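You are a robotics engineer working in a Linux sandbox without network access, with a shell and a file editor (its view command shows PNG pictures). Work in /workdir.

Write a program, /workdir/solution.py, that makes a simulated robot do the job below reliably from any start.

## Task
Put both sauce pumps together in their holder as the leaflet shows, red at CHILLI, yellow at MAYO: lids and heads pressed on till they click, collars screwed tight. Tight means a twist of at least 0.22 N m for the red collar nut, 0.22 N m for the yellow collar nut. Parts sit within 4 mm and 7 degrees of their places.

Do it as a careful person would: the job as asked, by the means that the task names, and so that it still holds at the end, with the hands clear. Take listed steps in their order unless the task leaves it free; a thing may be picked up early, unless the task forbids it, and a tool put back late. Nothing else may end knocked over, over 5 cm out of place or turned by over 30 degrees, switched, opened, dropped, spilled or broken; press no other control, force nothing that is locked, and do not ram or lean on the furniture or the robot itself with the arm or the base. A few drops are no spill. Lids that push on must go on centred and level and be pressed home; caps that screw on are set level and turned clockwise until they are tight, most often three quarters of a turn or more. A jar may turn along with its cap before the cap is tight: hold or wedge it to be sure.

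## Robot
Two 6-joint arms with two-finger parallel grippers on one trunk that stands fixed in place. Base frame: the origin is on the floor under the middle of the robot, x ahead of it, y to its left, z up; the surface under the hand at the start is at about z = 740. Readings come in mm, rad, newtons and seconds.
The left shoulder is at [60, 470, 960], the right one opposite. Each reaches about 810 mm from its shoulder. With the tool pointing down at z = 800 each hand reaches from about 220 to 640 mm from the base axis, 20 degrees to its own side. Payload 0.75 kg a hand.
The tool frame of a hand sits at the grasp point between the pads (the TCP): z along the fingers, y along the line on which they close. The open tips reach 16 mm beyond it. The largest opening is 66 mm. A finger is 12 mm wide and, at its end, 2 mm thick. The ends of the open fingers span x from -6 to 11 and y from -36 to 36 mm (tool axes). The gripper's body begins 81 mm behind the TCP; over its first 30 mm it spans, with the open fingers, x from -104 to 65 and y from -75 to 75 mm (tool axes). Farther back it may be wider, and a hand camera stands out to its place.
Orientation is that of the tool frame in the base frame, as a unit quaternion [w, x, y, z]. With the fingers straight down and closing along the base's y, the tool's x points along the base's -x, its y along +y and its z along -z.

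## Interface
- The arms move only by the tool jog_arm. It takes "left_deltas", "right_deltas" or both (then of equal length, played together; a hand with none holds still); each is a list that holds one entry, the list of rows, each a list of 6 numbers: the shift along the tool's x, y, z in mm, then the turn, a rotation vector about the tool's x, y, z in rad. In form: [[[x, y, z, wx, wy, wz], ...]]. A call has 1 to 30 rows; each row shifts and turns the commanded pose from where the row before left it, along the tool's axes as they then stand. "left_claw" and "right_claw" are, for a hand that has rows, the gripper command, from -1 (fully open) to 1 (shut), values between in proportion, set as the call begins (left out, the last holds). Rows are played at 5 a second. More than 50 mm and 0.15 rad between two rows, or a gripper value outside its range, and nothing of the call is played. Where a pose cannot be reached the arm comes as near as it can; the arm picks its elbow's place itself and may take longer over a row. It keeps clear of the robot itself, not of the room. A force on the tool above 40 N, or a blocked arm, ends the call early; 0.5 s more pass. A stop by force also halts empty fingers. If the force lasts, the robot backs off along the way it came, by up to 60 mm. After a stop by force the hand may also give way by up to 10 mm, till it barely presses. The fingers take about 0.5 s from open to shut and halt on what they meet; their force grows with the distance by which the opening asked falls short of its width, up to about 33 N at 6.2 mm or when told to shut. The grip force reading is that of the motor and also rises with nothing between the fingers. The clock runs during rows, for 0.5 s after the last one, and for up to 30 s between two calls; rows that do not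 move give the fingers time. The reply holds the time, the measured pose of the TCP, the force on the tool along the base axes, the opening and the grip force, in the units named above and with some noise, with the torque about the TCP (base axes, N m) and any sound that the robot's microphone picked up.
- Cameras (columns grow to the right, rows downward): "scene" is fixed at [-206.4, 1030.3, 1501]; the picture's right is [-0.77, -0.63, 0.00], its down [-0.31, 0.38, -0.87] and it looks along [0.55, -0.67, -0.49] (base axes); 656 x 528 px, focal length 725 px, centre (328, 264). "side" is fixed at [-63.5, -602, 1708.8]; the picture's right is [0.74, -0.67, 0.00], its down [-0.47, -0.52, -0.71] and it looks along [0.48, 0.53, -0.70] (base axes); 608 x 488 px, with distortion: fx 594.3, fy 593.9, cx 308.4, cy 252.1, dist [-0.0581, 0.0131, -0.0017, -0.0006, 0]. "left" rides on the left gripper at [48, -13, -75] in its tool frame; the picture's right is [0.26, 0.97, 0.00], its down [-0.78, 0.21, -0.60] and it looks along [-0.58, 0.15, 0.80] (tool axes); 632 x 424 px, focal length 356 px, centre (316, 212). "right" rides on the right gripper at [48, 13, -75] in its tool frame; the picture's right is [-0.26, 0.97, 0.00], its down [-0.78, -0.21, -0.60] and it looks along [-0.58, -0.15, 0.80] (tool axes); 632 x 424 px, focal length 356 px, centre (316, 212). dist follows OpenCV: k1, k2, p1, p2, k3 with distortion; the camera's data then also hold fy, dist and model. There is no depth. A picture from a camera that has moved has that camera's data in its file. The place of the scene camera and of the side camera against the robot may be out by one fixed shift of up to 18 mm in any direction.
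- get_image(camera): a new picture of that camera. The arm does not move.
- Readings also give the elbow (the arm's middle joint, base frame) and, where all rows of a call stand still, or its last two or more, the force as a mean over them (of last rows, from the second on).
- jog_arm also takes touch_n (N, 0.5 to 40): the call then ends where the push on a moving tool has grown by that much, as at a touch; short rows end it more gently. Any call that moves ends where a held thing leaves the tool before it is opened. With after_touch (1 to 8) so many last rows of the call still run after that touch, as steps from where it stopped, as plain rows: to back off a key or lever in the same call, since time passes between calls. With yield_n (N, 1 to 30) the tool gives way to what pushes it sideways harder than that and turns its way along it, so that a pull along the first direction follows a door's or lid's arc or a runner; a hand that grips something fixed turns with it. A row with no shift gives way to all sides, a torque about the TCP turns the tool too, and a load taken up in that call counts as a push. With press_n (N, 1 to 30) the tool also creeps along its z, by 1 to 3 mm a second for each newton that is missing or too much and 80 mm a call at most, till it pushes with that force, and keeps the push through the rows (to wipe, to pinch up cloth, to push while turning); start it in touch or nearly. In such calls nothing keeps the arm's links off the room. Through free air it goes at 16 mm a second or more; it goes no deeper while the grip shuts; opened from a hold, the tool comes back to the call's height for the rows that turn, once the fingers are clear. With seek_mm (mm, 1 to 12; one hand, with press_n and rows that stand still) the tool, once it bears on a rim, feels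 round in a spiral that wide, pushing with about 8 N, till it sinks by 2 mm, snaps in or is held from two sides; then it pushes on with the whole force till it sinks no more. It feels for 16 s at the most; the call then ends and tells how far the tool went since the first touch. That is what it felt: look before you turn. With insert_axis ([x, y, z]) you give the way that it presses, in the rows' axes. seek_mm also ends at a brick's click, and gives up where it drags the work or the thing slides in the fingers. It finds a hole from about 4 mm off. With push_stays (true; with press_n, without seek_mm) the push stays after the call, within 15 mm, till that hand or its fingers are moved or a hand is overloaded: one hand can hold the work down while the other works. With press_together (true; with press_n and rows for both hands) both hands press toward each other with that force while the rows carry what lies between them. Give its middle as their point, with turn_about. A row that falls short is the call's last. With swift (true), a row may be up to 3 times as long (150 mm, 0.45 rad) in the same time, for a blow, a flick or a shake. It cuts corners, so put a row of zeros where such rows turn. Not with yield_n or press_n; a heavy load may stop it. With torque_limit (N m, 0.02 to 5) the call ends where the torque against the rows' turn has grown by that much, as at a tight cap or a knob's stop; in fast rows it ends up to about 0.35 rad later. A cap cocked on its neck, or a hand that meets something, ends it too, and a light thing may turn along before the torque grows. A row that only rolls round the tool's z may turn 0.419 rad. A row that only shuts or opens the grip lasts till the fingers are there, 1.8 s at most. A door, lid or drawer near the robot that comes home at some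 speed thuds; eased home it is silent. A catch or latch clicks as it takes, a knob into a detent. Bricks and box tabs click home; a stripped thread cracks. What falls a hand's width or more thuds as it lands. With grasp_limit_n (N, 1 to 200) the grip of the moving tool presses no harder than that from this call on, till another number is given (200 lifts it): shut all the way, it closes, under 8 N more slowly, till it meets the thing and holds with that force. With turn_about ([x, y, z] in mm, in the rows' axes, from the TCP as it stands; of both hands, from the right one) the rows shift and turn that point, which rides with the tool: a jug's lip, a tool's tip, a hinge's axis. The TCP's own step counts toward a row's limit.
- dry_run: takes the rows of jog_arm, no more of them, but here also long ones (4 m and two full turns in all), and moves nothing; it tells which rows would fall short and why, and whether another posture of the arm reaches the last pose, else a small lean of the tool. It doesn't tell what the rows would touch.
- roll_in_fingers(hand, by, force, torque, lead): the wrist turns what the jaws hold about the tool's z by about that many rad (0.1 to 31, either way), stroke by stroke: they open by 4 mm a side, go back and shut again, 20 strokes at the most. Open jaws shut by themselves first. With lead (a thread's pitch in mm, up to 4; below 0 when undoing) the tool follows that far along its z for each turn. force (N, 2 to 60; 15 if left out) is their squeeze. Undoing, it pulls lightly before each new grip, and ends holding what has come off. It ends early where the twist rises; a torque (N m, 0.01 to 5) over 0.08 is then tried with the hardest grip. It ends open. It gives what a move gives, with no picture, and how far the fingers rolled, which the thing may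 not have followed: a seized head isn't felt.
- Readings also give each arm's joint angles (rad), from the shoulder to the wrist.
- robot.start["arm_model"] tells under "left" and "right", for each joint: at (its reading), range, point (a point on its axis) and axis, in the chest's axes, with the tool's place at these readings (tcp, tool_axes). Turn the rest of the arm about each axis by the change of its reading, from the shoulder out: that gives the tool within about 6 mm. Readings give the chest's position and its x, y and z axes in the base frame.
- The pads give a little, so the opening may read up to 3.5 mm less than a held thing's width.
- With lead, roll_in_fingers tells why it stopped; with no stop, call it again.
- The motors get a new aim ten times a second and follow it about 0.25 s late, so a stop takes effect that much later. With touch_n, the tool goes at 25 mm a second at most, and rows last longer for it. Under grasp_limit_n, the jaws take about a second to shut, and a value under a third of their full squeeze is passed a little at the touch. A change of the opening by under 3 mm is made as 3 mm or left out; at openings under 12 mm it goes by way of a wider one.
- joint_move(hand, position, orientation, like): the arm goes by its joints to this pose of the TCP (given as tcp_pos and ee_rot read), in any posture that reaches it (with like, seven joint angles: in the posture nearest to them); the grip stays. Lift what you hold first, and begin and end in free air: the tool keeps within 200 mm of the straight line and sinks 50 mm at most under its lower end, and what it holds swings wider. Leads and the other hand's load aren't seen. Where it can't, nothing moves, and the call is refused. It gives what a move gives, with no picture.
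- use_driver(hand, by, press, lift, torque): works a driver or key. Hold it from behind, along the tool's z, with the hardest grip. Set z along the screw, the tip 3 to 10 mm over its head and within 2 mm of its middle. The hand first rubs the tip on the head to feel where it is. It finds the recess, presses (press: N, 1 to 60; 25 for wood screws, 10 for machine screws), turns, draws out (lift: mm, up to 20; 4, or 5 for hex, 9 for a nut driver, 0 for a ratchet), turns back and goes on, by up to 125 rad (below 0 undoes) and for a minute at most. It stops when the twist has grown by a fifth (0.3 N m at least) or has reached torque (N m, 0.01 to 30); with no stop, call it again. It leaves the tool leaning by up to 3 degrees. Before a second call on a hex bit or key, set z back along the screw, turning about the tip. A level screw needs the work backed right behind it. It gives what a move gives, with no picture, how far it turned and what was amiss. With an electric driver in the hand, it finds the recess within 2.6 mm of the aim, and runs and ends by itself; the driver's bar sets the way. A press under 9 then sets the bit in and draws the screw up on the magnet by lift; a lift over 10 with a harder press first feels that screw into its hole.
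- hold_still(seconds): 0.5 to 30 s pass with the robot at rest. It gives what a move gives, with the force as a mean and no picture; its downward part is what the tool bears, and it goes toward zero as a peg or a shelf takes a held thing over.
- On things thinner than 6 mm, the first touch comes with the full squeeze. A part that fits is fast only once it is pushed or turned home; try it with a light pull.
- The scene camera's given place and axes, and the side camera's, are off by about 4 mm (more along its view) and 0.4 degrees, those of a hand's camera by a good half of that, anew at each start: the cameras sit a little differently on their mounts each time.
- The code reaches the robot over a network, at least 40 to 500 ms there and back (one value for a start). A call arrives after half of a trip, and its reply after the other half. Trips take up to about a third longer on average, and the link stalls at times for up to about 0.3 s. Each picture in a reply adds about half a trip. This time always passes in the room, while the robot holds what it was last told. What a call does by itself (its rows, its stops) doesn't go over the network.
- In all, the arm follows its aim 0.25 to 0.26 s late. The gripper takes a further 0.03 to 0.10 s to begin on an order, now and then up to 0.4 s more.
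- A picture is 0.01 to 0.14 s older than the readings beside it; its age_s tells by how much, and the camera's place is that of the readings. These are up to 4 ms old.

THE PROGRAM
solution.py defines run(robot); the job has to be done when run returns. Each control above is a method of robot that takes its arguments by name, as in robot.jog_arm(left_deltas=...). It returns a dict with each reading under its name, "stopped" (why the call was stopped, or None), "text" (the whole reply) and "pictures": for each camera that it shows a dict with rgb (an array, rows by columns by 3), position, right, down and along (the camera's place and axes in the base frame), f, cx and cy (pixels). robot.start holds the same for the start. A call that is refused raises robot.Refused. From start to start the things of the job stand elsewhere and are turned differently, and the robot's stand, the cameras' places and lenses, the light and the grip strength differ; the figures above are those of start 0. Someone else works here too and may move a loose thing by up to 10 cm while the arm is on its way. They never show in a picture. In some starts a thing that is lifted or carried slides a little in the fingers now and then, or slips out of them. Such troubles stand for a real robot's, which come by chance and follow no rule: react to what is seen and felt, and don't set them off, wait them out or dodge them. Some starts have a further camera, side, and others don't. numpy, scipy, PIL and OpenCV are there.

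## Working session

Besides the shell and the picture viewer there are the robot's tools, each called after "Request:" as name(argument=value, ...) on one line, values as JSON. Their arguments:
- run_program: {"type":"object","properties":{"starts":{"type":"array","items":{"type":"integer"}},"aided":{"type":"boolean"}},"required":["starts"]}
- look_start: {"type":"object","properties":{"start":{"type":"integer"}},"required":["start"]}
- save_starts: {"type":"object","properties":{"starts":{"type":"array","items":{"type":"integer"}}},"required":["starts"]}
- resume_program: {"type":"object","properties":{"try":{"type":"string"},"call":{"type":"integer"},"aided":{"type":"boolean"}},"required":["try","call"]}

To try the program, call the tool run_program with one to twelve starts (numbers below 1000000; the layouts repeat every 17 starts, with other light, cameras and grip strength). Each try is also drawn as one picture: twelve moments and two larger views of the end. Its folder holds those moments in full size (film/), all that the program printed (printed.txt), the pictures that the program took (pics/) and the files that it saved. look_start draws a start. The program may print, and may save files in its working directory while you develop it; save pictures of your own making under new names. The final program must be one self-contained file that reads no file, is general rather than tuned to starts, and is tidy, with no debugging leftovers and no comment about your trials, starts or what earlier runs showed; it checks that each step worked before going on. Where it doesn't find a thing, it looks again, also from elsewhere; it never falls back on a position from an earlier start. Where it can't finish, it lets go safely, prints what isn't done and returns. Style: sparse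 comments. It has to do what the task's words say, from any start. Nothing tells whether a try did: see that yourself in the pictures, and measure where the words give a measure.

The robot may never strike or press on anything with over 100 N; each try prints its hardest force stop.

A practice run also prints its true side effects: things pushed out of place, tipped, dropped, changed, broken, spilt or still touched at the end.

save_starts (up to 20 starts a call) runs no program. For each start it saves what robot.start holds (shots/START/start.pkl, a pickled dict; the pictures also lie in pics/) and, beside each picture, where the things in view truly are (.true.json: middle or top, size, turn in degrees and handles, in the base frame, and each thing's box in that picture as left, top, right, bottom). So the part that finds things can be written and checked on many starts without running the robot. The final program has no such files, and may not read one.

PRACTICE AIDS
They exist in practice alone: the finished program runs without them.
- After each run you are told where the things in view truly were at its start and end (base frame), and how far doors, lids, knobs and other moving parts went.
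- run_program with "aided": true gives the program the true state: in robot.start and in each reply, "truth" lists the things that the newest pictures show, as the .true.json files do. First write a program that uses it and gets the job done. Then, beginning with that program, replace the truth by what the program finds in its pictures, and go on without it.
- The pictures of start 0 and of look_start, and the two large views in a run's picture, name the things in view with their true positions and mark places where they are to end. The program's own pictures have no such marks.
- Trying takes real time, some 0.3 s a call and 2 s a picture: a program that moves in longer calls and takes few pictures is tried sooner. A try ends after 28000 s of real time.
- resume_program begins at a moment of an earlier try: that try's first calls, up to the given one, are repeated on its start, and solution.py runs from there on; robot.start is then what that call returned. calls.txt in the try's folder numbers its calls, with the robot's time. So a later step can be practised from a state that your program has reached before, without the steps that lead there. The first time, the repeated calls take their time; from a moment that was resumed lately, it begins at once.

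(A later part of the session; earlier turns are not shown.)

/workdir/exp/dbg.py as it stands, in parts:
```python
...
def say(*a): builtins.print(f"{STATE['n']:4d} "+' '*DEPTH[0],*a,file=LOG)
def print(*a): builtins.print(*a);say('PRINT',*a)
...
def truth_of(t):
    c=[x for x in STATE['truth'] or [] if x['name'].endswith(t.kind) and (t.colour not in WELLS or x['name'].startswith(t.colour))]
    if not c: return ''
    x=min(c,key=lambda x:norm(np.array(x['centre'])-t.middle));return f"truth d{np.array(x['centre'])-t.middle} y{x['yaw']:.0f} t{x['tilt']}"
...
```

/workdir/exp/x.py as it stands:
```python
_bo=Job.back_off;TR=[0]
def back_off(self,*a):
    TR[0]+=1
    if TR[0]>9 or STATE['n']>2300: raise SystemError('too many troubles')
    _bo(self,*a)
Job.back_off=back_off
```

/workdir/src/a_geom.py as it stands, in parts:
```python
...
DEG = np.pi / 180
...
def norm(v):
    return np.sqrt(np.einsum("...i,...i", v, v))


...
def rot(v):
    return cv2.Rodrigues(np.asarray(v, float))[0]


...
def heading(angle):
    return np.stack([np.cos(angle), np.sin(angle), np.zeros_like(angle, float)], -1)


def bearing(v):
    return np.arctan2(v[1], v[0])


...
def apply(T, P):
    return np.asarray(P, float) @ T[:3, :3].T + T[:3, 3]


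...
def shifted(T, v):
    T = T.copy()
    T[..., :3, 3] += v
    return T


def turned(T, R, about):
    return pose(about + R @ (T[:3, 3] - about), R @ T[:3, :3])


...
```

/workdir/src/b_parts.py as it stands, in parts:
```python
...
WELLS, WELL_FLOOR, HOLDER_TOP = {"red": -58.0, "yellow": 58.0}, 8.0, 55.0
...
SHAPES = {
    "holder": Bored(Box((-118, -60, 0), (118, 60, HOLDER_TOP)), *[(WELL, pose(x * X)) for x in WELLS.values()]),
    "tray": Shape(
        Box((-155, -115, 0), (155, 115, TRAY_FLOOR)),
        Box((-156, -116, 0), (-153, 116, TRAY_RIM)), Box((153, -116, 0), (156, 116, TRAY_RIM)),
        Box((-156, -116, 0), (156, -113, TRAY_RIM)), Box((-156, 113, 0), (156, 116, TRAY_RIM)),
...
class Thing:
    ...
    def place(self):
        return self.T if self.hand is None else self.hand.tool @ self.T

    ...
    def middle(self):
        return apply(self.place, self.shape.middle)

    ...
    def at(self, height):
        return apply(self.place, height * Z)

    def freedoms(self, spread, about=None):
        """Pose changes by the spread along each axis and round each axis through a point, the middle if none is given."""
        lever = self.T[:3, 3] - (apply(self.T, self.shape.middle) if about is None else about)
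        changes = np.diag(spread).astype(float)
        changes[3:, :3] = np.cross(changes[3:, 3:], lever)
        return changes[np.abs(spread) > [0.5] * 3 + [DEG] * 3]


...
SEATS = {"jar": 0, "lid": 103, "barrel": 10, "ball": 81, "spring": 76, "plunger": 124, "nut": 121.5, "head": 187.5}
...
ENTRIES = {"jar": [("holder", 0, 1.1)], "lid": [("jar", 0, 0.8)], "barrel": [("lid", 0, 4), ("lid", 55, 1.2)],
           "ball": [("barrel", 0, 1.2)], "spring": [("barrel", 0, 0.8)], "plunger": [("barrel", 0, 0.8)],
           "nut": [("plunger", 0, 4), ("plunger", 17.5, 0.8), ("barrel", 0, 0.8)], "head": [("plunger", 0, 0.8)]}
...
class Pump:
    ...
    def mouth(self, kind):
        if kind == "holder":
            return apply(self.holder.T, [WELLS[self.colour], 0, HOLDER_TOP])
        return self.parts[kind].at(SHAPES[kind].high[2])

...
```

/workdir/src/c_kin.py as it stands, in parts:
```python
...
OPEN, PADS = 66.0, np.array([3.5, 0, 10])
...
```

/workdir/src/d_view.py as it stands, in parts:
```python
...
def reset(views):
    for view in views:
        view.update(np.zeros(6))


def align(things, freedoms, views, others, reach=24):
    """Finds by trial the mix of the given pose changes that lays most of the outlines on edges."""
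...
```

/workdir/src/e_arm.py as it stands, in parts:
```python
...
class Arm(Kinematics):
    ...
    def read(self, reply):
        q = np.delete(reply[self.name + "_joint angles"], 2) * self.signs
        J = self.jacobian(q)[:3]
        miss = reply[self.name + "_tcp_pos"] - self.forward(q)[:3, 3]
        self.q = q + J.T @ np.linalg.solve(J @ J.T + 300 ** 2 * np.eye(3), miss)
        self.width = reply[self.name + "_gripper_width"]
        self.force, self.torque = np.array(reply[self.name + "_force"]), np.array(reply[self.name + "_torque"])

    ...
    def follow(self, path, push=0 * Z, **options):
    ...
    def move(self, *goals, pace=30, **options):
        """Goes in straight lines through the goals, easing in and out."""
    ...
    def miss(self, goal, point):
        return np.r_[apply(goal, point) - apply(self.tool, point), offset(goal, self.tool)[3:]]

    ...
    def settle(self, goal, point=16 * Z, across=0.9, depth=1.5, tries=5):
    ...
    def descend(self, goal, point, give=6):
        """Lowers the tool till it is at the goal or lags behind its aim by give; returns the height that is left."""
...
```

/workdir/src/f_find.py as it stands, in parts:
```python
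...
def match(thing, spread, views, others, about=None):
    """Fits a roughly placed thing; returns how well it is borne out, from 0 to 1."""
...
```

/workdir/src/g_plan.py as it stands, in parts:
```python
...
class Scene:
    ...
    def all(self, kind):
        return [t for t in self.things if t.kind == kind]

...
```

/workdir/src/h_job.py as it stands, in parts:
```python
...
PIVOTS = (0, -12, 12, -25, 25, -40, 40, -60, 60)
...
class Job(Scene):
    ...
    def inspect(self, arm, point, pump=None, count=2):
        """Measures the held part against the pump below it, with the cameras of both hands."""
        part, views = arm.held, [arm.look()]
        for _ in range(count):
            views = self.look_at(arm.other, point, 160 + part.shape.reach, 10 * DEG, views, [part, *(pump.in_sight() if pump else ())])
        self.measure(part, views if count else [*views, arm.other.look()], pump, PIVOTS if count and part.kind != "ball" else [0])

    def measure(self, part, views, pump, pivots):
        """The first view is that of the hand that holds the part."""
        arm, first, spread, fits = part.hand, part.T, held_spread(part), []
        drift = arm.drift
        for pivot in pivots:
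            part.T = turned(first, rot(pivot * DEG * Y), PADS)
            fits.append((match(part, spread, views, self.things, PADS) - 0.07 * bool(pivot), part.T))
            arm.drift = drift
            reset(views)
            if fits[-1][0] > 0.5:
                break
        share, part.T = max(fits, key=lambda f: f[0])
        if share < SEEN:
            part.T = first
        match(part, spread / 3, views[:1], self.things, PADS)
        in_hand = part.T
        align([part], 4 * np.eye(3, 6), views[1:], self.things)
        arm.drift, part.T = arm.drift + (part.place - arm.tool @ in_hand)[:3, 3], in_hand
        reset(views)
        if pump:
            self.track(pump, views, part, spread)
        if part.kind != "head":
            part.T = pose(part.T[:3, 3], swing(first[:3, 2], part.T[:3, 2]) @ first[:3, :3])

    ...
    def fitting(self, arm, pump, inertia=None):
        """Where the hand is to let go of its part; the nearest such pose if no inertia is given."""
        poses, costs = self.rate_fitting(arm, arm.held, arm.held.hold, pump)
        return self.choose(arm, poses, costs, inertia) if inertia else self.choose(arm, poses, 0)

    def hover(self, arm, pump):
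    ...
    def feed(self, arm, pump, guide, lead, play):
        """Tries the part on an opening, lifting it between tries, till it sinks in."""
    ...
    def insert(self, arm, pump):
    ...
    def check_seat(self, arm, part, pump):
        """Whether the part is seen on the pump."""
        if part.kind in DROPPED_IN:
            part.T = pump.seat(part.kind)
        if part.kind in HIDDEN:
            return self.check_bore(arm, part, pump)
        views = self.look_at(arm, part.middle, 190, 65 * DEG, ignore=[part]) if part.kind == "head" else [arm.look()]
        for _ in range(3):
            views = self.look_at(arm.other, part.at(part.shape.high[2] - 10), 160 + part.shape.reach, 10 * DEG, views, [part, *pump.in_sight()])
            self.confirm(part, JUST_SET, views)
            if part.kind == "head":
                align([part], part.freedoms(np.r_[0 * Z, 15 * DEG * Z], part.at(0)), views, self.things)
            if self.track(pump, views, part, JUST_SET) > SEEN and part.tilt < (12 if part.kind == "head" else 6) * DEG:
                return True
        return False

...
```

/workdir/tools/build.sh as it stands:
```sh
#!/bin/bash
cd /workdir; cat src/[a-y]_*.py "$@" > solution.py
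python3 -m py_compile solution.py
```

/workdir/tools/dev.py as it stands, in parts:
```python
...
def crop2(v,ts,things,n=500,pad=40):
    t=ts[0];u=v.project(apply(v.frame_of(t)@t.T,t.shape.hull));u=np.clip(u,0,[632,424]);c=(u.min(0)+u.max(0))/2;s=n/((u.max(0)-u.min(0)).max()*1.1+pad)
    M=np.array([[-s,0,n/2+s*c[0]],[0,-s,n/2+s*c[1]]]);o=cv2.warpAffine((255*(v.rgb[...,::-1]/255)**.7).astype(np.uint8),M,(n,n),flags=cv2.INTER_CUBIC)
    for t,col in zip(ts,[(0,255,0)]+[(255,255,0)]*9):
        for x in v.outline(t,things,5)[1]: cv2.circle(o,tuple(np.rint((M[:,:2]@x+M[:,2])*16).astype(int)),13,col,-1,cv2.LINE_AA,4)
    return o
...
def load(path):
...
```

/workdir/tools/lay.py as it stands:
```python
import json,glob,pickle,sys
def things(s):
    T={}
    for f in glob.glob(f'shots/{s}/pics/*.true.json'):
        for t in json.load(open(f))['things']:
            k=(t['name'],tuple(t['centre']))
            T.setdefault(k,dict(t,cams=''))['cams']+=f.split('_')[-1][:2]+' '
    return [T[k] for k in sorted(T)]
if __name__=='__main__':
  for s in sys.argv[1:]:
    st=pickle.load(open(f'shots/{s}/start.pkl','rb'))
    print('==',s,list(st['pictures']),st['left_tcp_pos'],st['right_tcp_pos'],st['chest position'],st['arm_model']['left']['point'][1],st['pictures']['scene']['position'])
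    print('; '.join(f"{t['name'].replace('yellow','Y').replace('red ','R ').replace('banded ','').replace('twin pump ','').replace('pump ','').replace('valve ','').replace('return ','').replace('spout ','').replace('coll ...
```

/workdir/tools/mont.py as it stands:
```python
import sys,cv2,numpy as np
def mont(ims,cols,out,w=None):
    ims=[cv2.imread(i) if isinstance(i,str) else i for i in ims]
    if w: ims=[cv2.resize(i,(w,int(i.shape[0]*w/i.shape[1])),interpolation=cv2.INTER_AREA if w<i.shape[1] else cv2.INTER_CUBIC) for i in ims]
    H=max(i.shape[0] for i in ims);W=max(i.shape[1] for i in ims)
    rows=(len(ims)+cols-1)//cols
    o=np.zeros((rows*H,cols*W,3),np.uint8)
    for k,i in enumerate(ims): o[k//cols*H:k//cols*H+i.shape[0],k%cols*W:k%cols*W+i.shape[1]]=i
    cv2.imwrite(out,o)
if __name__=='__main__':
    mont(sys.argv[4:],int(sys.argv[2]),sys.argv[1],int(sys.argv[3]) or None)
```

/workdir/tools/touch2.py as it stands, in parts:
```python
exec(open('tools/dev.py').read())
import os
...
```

```bash
cd /workdir && grep -n "def match" -A22 src/f_find.py | head -60; sed -n 45,112p src/d_view.py; L=""; for d in runs/051_* runs/052_*; do for f in $(awk '/insert/{i=1} /take .* head/{h=1} h&&/ fit head/{printf "%04d\n",$1; h=0}' $d/log.txt); do [ -f $d/dbg/${f}_measure_head.jpg ] && L="$L $d/dbg/${f}_measure_head.jpg"; done; done; echo $L > /tmp/heads.txt; wc -w /tmp/heads.txt; python3 - <<'E'
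import cv2,numpy as np,sys
sys.path.insert(0,'tools')
L=open('/tmp/heads.txt').read().split();I=[]
for f in L:
    i=cv2.resize(cv2.imread(f)[:,:300],(220,220));cv2.putText(i,f[14:17],(3,210),0,.5,(0,255,255),1);I.append(i)
while len(I)%8: I.append(0*I[0])
cv2.imwrite('view/a.png',np.vstack([np.hstack(I[k:k+8]) for k in range(0,len(I),8)]))
E
```

```text
92:def match(thing, spread, views, others, about=None):
93-    """Fits a roughly placed thing; returns how well it is borne out, from 0 to 1."""
94-    for scale in (1, 0.5):
95-        align([thing], scale * thing.freedoms(np.minimum(spread, [99] * 3 + [14 / thing.shape.reach] * 3), about), views, others)
96-    found = fit({thing: spread}, views, others, (5, 3, 2), slack=(0.7, 0.1 * DEG))
97-    reset(views)
98-    return support(*found[thing])
99-
100-
101:def match_resting(thing, spread, views, others):
102-    """The same, but a standing part that fits poorly may also stand askew on something."""
103-    share, level = match(thing, spread, views, others), thing.T
104-    if spread is STANDING and thing.kind in COLOURED and 0.15 < share < 0.5:
105-        askew = match(thing, LOOSE, views, others) - 0.15
106-        share, thing.T = (askew, thing.T) if askew > share else (share, level)
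107-    return share
108-
109-
110-def room(thing, P):
111-    return thing.shape.distance(unapply(thing.place, P))
112-
113-
114-def push_out(thing, trays):
115-    """Moves a thing's estimate out of the table, and a ball's out of the trays too."""
116-    for tray in trays * 3 if thing.kind == "ball" else ():
117-        gap = room(tray, thing.middle)
118-        thing.T = shifted(thing.T, max(thing.shape.high[2] - gap, 0) * unit(room(tray, thing.middle + 0.5 * np.eye(3)) - gap))
119-    thing.T = shifted(thing.T, max(TABLE - thing.foot, 0) * Z)
120-
121-
122-def gleams(kind, barrel, view):
123-    """Whether a view down a barrel shows the glint of a ball, or the bright ring of a spring's top coil."""

    def update(self, slack):
        self.slack = slack
        self.T = nudged(self.arm.true_camera(self.q, self.mount), slack)
        self.eye, self.other_tool = self.T[:3, 3], self.arm.other.true_tool(self.other_q)
        self.tool = self.T @ inv(nudged(self.mount, self.arm.errors[8:]))

    def project(self, P):
        local = unapply(self.T, P)
        return self.f * local[..., :2] / np.maximum(local[..., 2:], 1) + self.centre

    def blank(self, mask, P):
        uv = self.project(P[unapply(self.T, P)[:, 2] > 2])
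        if len(uv):
            cv2.fillConvexPoly(mask, cv2.convexHull(np.clip(uv, -2e4, 2e4).astype(np.int32)), 0)

    def shows(self, P):
        return sample(self.clear, self.project(P), cv2.INTER_NEAREST) > 0

    def frame_of(self, thing):
        return pose() if thing.hand is None else self.tool if thing.hand is self.arm else self.other_tool

    def unhidden(self, P, others):
        seen = self.shows(P)
        rays, far = unit(P - self.eye), norm(P - self.eye)
        for other in others:
            T = self.frame_of(other) @ other.T
            near = seen & (norm(np.cross(rays, apply(T, other.shape.middle) - self.eye)) < other.shape.reach)
            if near.any():
                seen[near] = other.shape.hit(unapply(T, self.eye), rays[near] @ T[:3, :3]) > far[near] - 2.5
        return seen

    def outline(self, thing, others=(), spacing=4):
        """The visible edge points of a thing, their pixels and their normals in the picture."""
        T = self.frame_of(thing) @ thing.T
        if thing.kind == "ball":
            T = pose(T[:3, 3])
        eye = unapply(T, self.eye)
        P, D = thing.shape.edges(eye, max(spacing * norm(eye - thing.shape.middle) / self.f, thing.shape.reach / 25))
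        P, D = apply(T, P), D @ T[:3, :3].T
        seen = self.unhidden(P, [t for t in others if t is not thing]) if len(P) else []
        uv = self.project(P[seen])
        P, normals = P[seen], unit(self.project(P[seen] + D[seen] * 0.1) - uv)[:, ::-1] * [-1, 1]
        if thing.kind == "spring":
            hull = self.project(apply(T, thing.shape.hull))
            normals *= np.sign((normals * (uv - hull.mean(0))).sum(1, keepdims=True))
            outer = (normals * uv).sum(1) > (normals @ hull.T).max(1) - 1
            return P[outer], uv[outer], normals[outer]
        return P, uv, normals

    def tints(self):
        """For each colour, how much each pixel has of it, from 0 to 255."""
        r, g, b = cv2.split(np.log(blurred(self.rgb, 0.7) + 6))
        warm, sandy = r - g - self.arm.cast[0], g - b - self.arm.cast[1]
        tints = {"red": ramp(warm - 0.8 * np.maximum(sandy, 0), 0.15, 0.4),
                 "yellow": ramp(sandy - 1.5 * np.abs(warm), 0.25, 0.5),
                 "blue": ramp(-warm - sandy, 0, 0.25) * ramp(warm, -0.5, -0.38),
                 "grey": ramp(warm + sandy, -0.2, -0.04) * ramp(warm + sandy + 0.0014 * np.exp(g), 0.71, 0.56)}
        tints["grey"] = cv2.morphologyEx(tints["grey"], cv2.MORPH_OPEN, np.ones((5, 5), np.uint8))
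        dy, dx = np.gradient(np.log(blurred(self.rgb.mean(2), 1) + 25))
        xx, xy, yy = (blurred(product, 2.2) for product in (dx * dx, dx * dy, dy * dy))
        tints["glitter"] = ramp(np.sqrt(np.abs((xx + yy) / 2 - np.hypot((xx - yy) / 2, xy))), 0.016, 0.036)
        tints["busy"] = ramp(np.hypot(dx, dy), 0.02, 0.075)
        return {colour: (255 * tint).astype(np.uint8) for colour, tint in tints.items()}

    def tones(self):
37 /tmp/heads.txt
```

View /workdir/view/a.png

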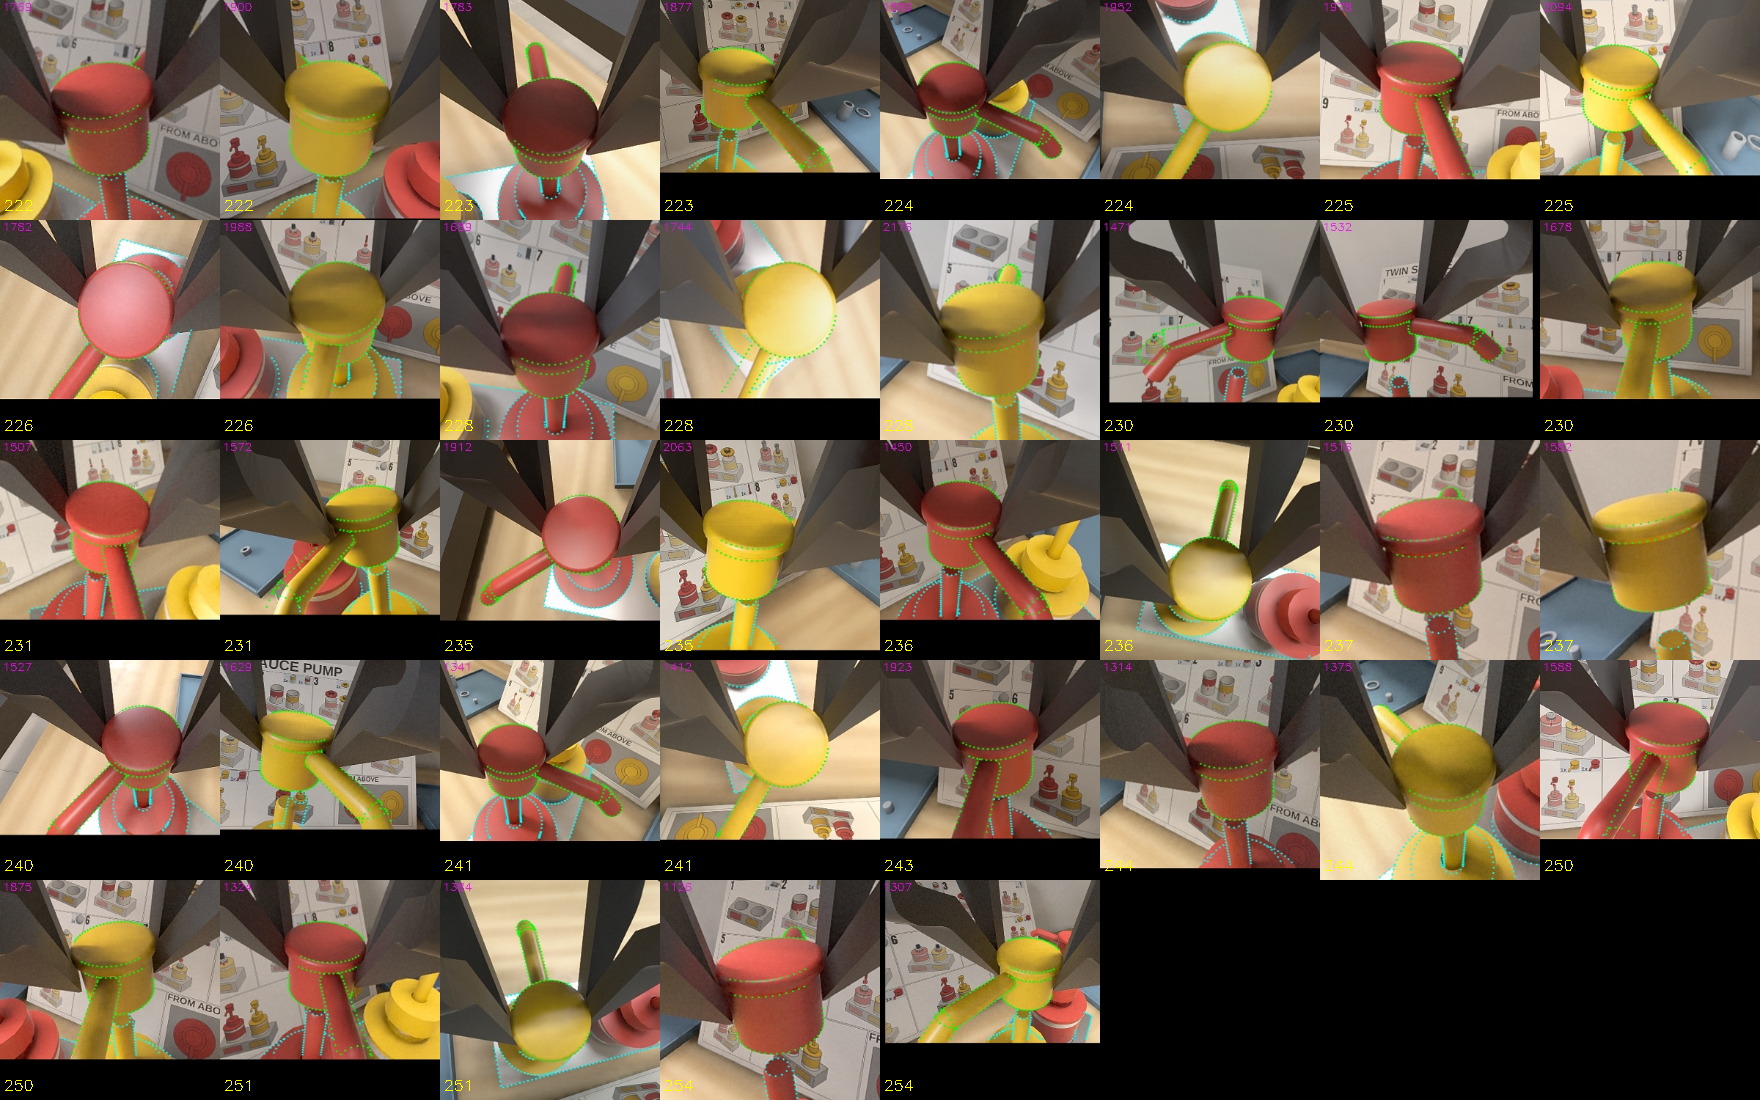

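```bash
cd /workdir && cp -r src src_bak6 && cat > tools/headfit.py <<'E'
exec(open('tools/dev.py').read())
from multiprocessing import Pool
def one(f):
    V,K,ts,D=load(f[:-3]+'pkl')
    for t,T in zip(K,D['before']): t.T=T
    J=Job.__new__(Job);J.things=K;J.holder=ts[1];part=ts[0];J.arms=[part.hand,part.hand.other]
    J.pumps=[Pump(c,J.holder) for c in WELLS]
    for p in J.pumps:
        for k in SEATS:
            for t in J.all(k):
                if not t.hand and norm((t.T[:3,3]-p.mouth('holder'))[:2])<10: p.parts[k]=t
    pump=next(p for p in J.pumps if p.colour==part.colour);part.hand.drift=0*Z;part.hand.q=V[0].q;reset(V)
    J.measure(part,V,pump,PIVOTS)
    tr=lambda t:next(x for x in D['truth'] if x['name']==str(t) or x['name'].startswith(t.colour) and x['name'].endswith(t.kind))
    try:
        h,p=tr(part),tr(pump.parts['plunger'])
        ax=np.array(h['centre'])-rot(h['yaw']*DEG*Z)@(part.shape.middle*[1,1,0])
        e=(part.at(part.shape.middle[2])-ax)-(pump.parts['plunger'].middle-p['centre']);dy=(bearing(part.place[:3,0])/DEG-h['yaw']+180)%360-180
    except StopIteration: e,dy=np.full(3,np.nan),np.nan
    i=crop2(V[0],[part],K,220);cv2.putText(i,f[14:17],(3,210),0,.5,(0,255,255),1)
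    return np.r_[e,dy],i
L=open('/tmp/heads.txt').read().split()
R=Pool(8).map(one,L);E=np.array([r[0] for r in R]);I=[r[1] for r in R]
print(' '.join(f'{f[14:17]}:{norm(e[:2]):.1f}/{e[3]:.0f}' for f,e in zip(L,E)));print('rms',np.sqrt(np.nanmean(E**2,0)))
while len(I)%8: I.append(0*I[0])
cv2.imwrite('view/a.png',np.vstack([np.hstack(I[k:k+8]) for k in range(0,len(I),8)]))
E
nproc; time OMP_NUM_THREADS=1 python3 tools/headfit.py
python3 - <<'E'
import sys;sys.path.insert(0,'tools');from sub import sub
sub('src/f_find.py','''def room(thing, P):''','''def find_spout(thing, views, others):
    """Turns a head about its axis till its spout matches."""
    for reach in (48, 24) if thing.kind == "head" else ():
        align([thing], np.r_[0 * Z, 15 * DEG * thing.T[:3, 2]][None], views, others, reach)


def room(thing, P):''')
sub('src/h_job.py','''            if part.kind == "head":
                align([part], part.freedoms(np.r_[0 * Z, 15 * DEG * Z], part.at(0)), views, self.things)
''','''            find_spout(part, views, self.things)
''')
sub('src/h_job.py','''        match(part, spread / 3, views[:1], self.things, PADS)
''','''        find_spout(part, views, self.things)
        match(part, spread / 3, views[:1], self.things, PADS)
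''')
E
time OMP_NUM_THREADS=1 python3 tools/headfit.py
```

```text
2
222:0.9/-0 222:nan/nan 223:0.6/0 223:nan/nan 224:1.5/0 224:nan/nan 225:3.0/-1 225:nan/nan 226:1.5/0 226:nan/nan 228:1.2/1 228:nan/nan 228:nan/nan 230:1.5/-11 230:0.3/1 230:nan/nan 231:2.7/0 231:2.9/-3 235:3.2/-0 235:nan/nan 236:2.9/0 236:nan/nan 237:2.1/0 237:nan/nan 240:1.1/1 240:nan/nan 241:2.1/-0 241:nan/nan 243:2.1/1 244:2.7/-1 244:nan/nan 250:2.5/10 250:nan/nan 251:1.3/2 251:nan/nan 254:1.3/0 254:nan/nan
rms [1.45 1.46 1.51 3.46]
222:0.9/-0 222:nan/nan 223:0.6/0 223:nan/nan 224:1.5/0 224:nan/nan 225:3.0/-1 225:nan/nan 226:1.4/0 226:nan/nan 228:1.0/1 228:nan/nan 228:nan/nan 230:1.9/-16 230:0.2/1 230:nan/nan 231:2.7/0 231:2.3/1 235:3.2/-0 235:nan/nan 236:2.9/0 236:nan/nan 237:2.1/0 237:nan/nan 240:1.1/1 240:nan/nan 241:2.1/-0 241:nan/nan 243:2.1/1 244:2.7/-1 244:nan/nan 250:1.7/1 250:nan/nan 251:1.9/-0 251:nan/nan 254:1.3/0 254:nan/nan
rms [1.38 1.45 1.52 3.64]
real	0m36.310s
user	1m4.901s
sys	0m2.168s

real	0m27.345s
user	0m49.755s
sys	0m1.878s
```

```bash
cd /workdir && sed -i "s/;dy=(bearing/;e=e@rot(h['yaw']*DEG*Z);dy=(bearing/; s/{norm(e\[:2\]):.1f}/{e[0]:.1f},{e[1]:.1f},{e[2]:.1f}/; s/for f,e in zip(L,E)))/for f,e in zip(L,E) if e[0]==e[0]))/" tools/headfit.py && OMP_NUM_THREADS=1 python3 tools/headfit.py; python3 -c "
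exec(open('tools/dev.py').read());print(SHAPES['head'].low,SHAPES['head'].high)
D=pickle.load(open('runs/052_start250/dbg/1603_measure_head.pkl','rb'));print([x for x in D['truth'] if 'head' in x['name']])"
```

```text
222:0.8,0.5,-3.0/-0 223:0.6,0.3,-1.7/0 224:-1.5,0.2,-0.3/0 225:-0.3,-3.0,-0.9/-1 226:-0.3,1.4,0.3/0 228:0.4,0.9,-0.1/1 230:0.4,-1.8,3.3/-16 230:-0.1,0.2,-1.2/1 231:-2.2,-1.6,1.0/0 231:2.1,-0.9,-0.3/1 235:2.8,-1.5,-0.9/-0 236:-2.8,-0.5,1.4/0 237:0.4,2.1,-1.6/0 240:0.9,0.7,-3.3/1 241:-2.1,0.3,-0.4/-0 243:1.0,-1.9,-1.8/1 244:2.6,0.8,-0.1/-1 250:0.2,-1.7,0.2/1 251:-1.0,-1.5,-0.5/-0 254:-1.2,0.5,0.4/0
rms [1.49 1.34 1.52 3.64]
[-18.   -57.25   0.  ] [18.  18.  26.7]
[{'name': 'red spout head', 'centre': [488.0, 89.0, 982.0], 'size': [36.0, 75.0, 27.0], 'yaw': -125.0, 'tilt': 1, 'foot_top_z': [968.0, 996.0]}]
```

View /workdir/view/a.png

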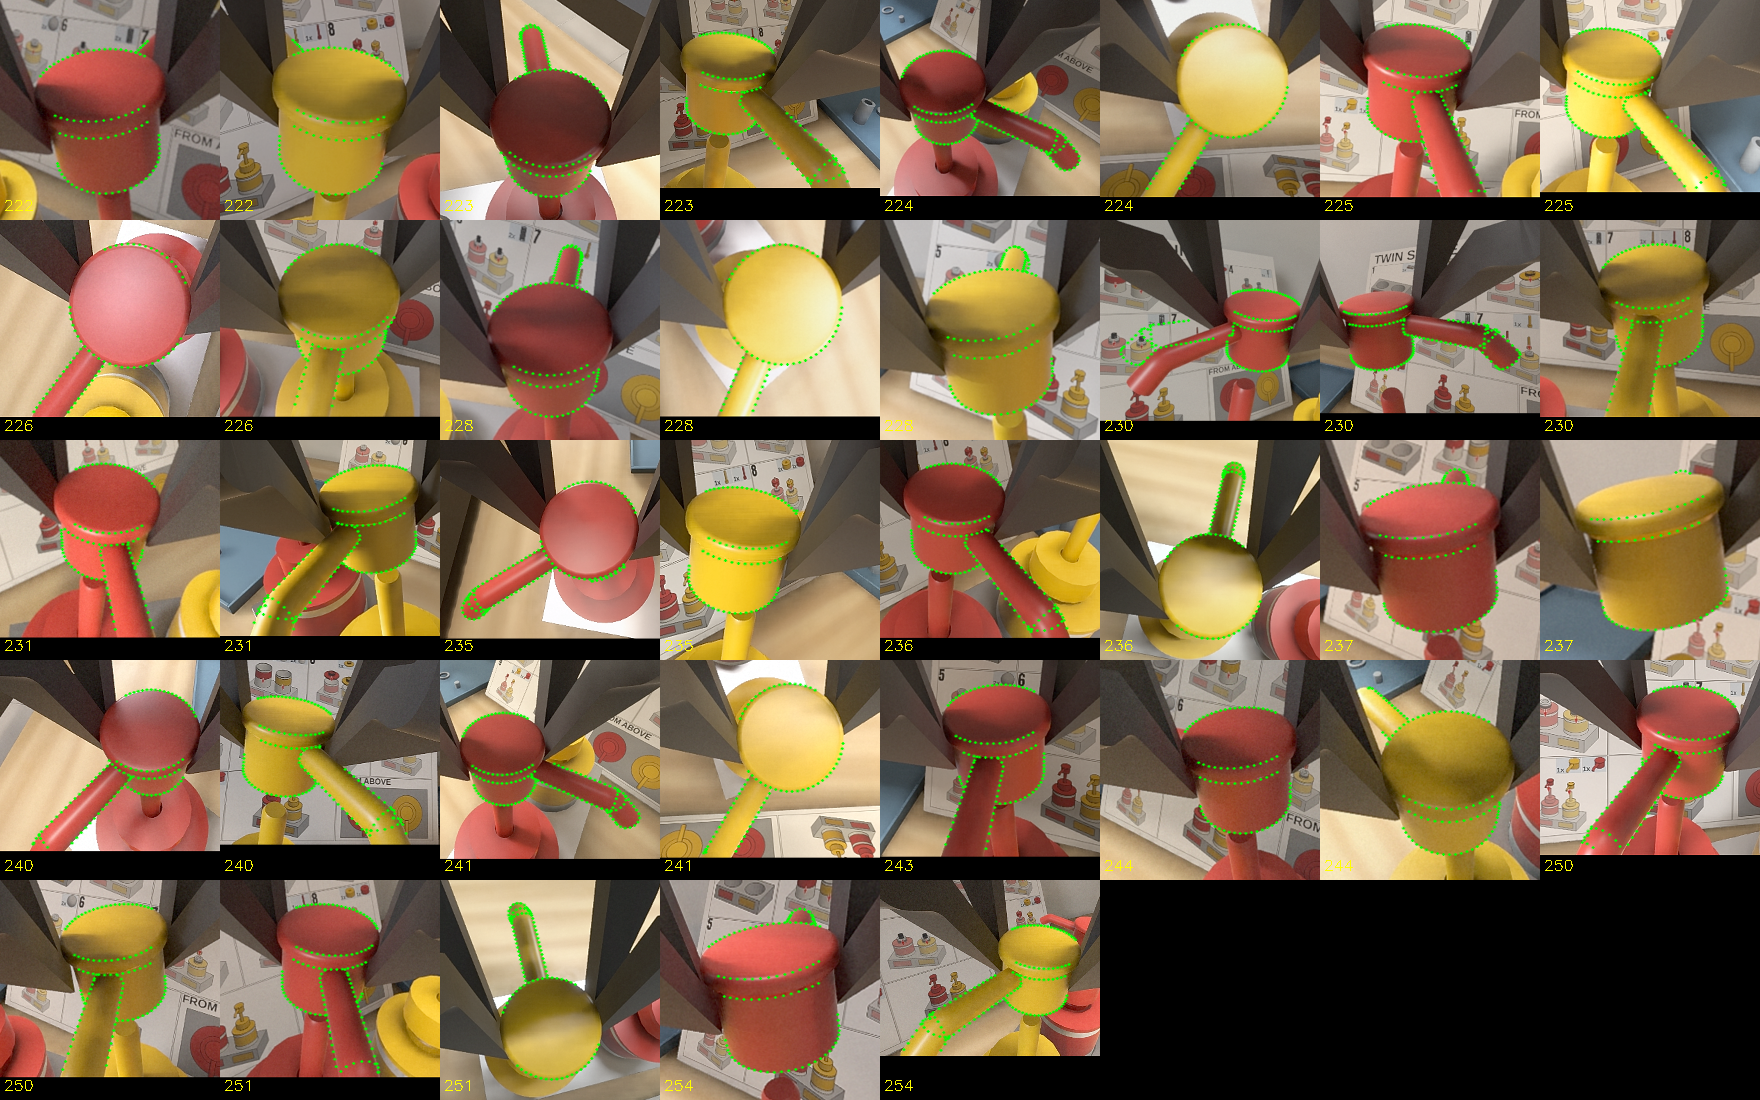

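```bash
cd /workdir && cat > exp/jam.py <<'E'
_install=Job.install
def install(s,kind,pump):
    if kind=='ball': raise SystemError('enough')
    if pump.colour==('red','yellow')[int(s.arms[0].robot.start['left_tcp_pos'][0]*10)%2]: _install(s,kind,pump)
Job.install=install
_insert=Job.insert
def insert(s,arm,pump):
    part=arm.held
    if part.kind!='barrel': return _insert(s,arm,pump)
    s.hover(arm,pump)
    for e in ENTRIES['barrel']: s.feed(arm,pump,*e)
    rng=np.random.default_rng(int(abs(arm.errors[3])*1e8));k=rng.integers(4)
    while STATE['n']<900:
        bias=1.5*heading(rng.uniform(0,7));tilt=rot(1.5*DEG*heading(rng.uniform(0,7)))
        def G():
            g=shifted(s.fitting(arm,pump),bias);return turned(g,tilt,apply(g@part.T,68*Z))
        def down():
            arm.descend(shifted(G(),22*Z),part.T[:3,3]);return -arm.miss(G(),part.T[:3,3])[2]
        hs=[down()]
        if hs[0]>27:
            k=(k+1)%4
            for a in range(3):
                s.inspect(arm,pump.mouth('lid'),pump,count=0);g=G();P=part.T[:3,3];h=-arm.miss(g,P)[2]
                if k==0:
                    arm.move(shifted(g,(h+3)*Z));arm.settle(shifted(g,(h+3)*Z),P,across=1.2,depth=2.5,tries=3)
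                if k==1:
                    arm.follow([shifted(g,(h-1)*Z+4.5*np.sin(t/4)*heading(t)) for t in np.linspace(0,4*np.pi,29)])
                if k==2:
                    T=shifted(g,(h-1)*Z);arm.move(*[turned(T,rot(w*DEG*Z),pump.mouth('lid')) for w in(0,6,12,6,0,-6,-12,-6,0)],pace=8)
                if k==3:
                    T=shifted(g,(h+7)*Z);arm.move(T,pace=8);arm.follow([shifted(T,4.5*np.sin(t/4)*heading(t)-t*Z) for t in np.linspace(0,4*np.pi,29)])
                hs.append(down())
                if hs[-1]<27: break
        say('JAM',k if hs[0]>27 else '-',np.round(hs),truth_of(part),truth_of(pump.parts['lid']))
        T=shifted(s.fitting(arm,pump),57*Z);arm.move(T,pace=8)
        s.inspect(arm,pump.mouth('lid'),pump,count=0);t=truth_of(pump.parts['lid']);say('LIFT',t)
        if t and int(t.split('t')[-1])>6: raise SystemError('lifted')
        arm.settle(shifted(s.fitting(arm,pump),57*Z),part.T[:3,3],across=2,depth=2.5,tries=1)
    raise SystemError('enough')
Job.insert=insert
E
tools/build.sh exp/dbg.py exp/x.py exp/jam.py && timeout 500 python3 tools/mock.py 114 2>&1 | tail -5; grep -c JAM log.txt; tail -5 log.txt | cut -c1-200
```

```text
CRASH SystemError('enough')
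calls [724, 212]
grep: log.txt: No such file or directory
tail: cannot open 'log.txt' for reading: No such file or directory
```

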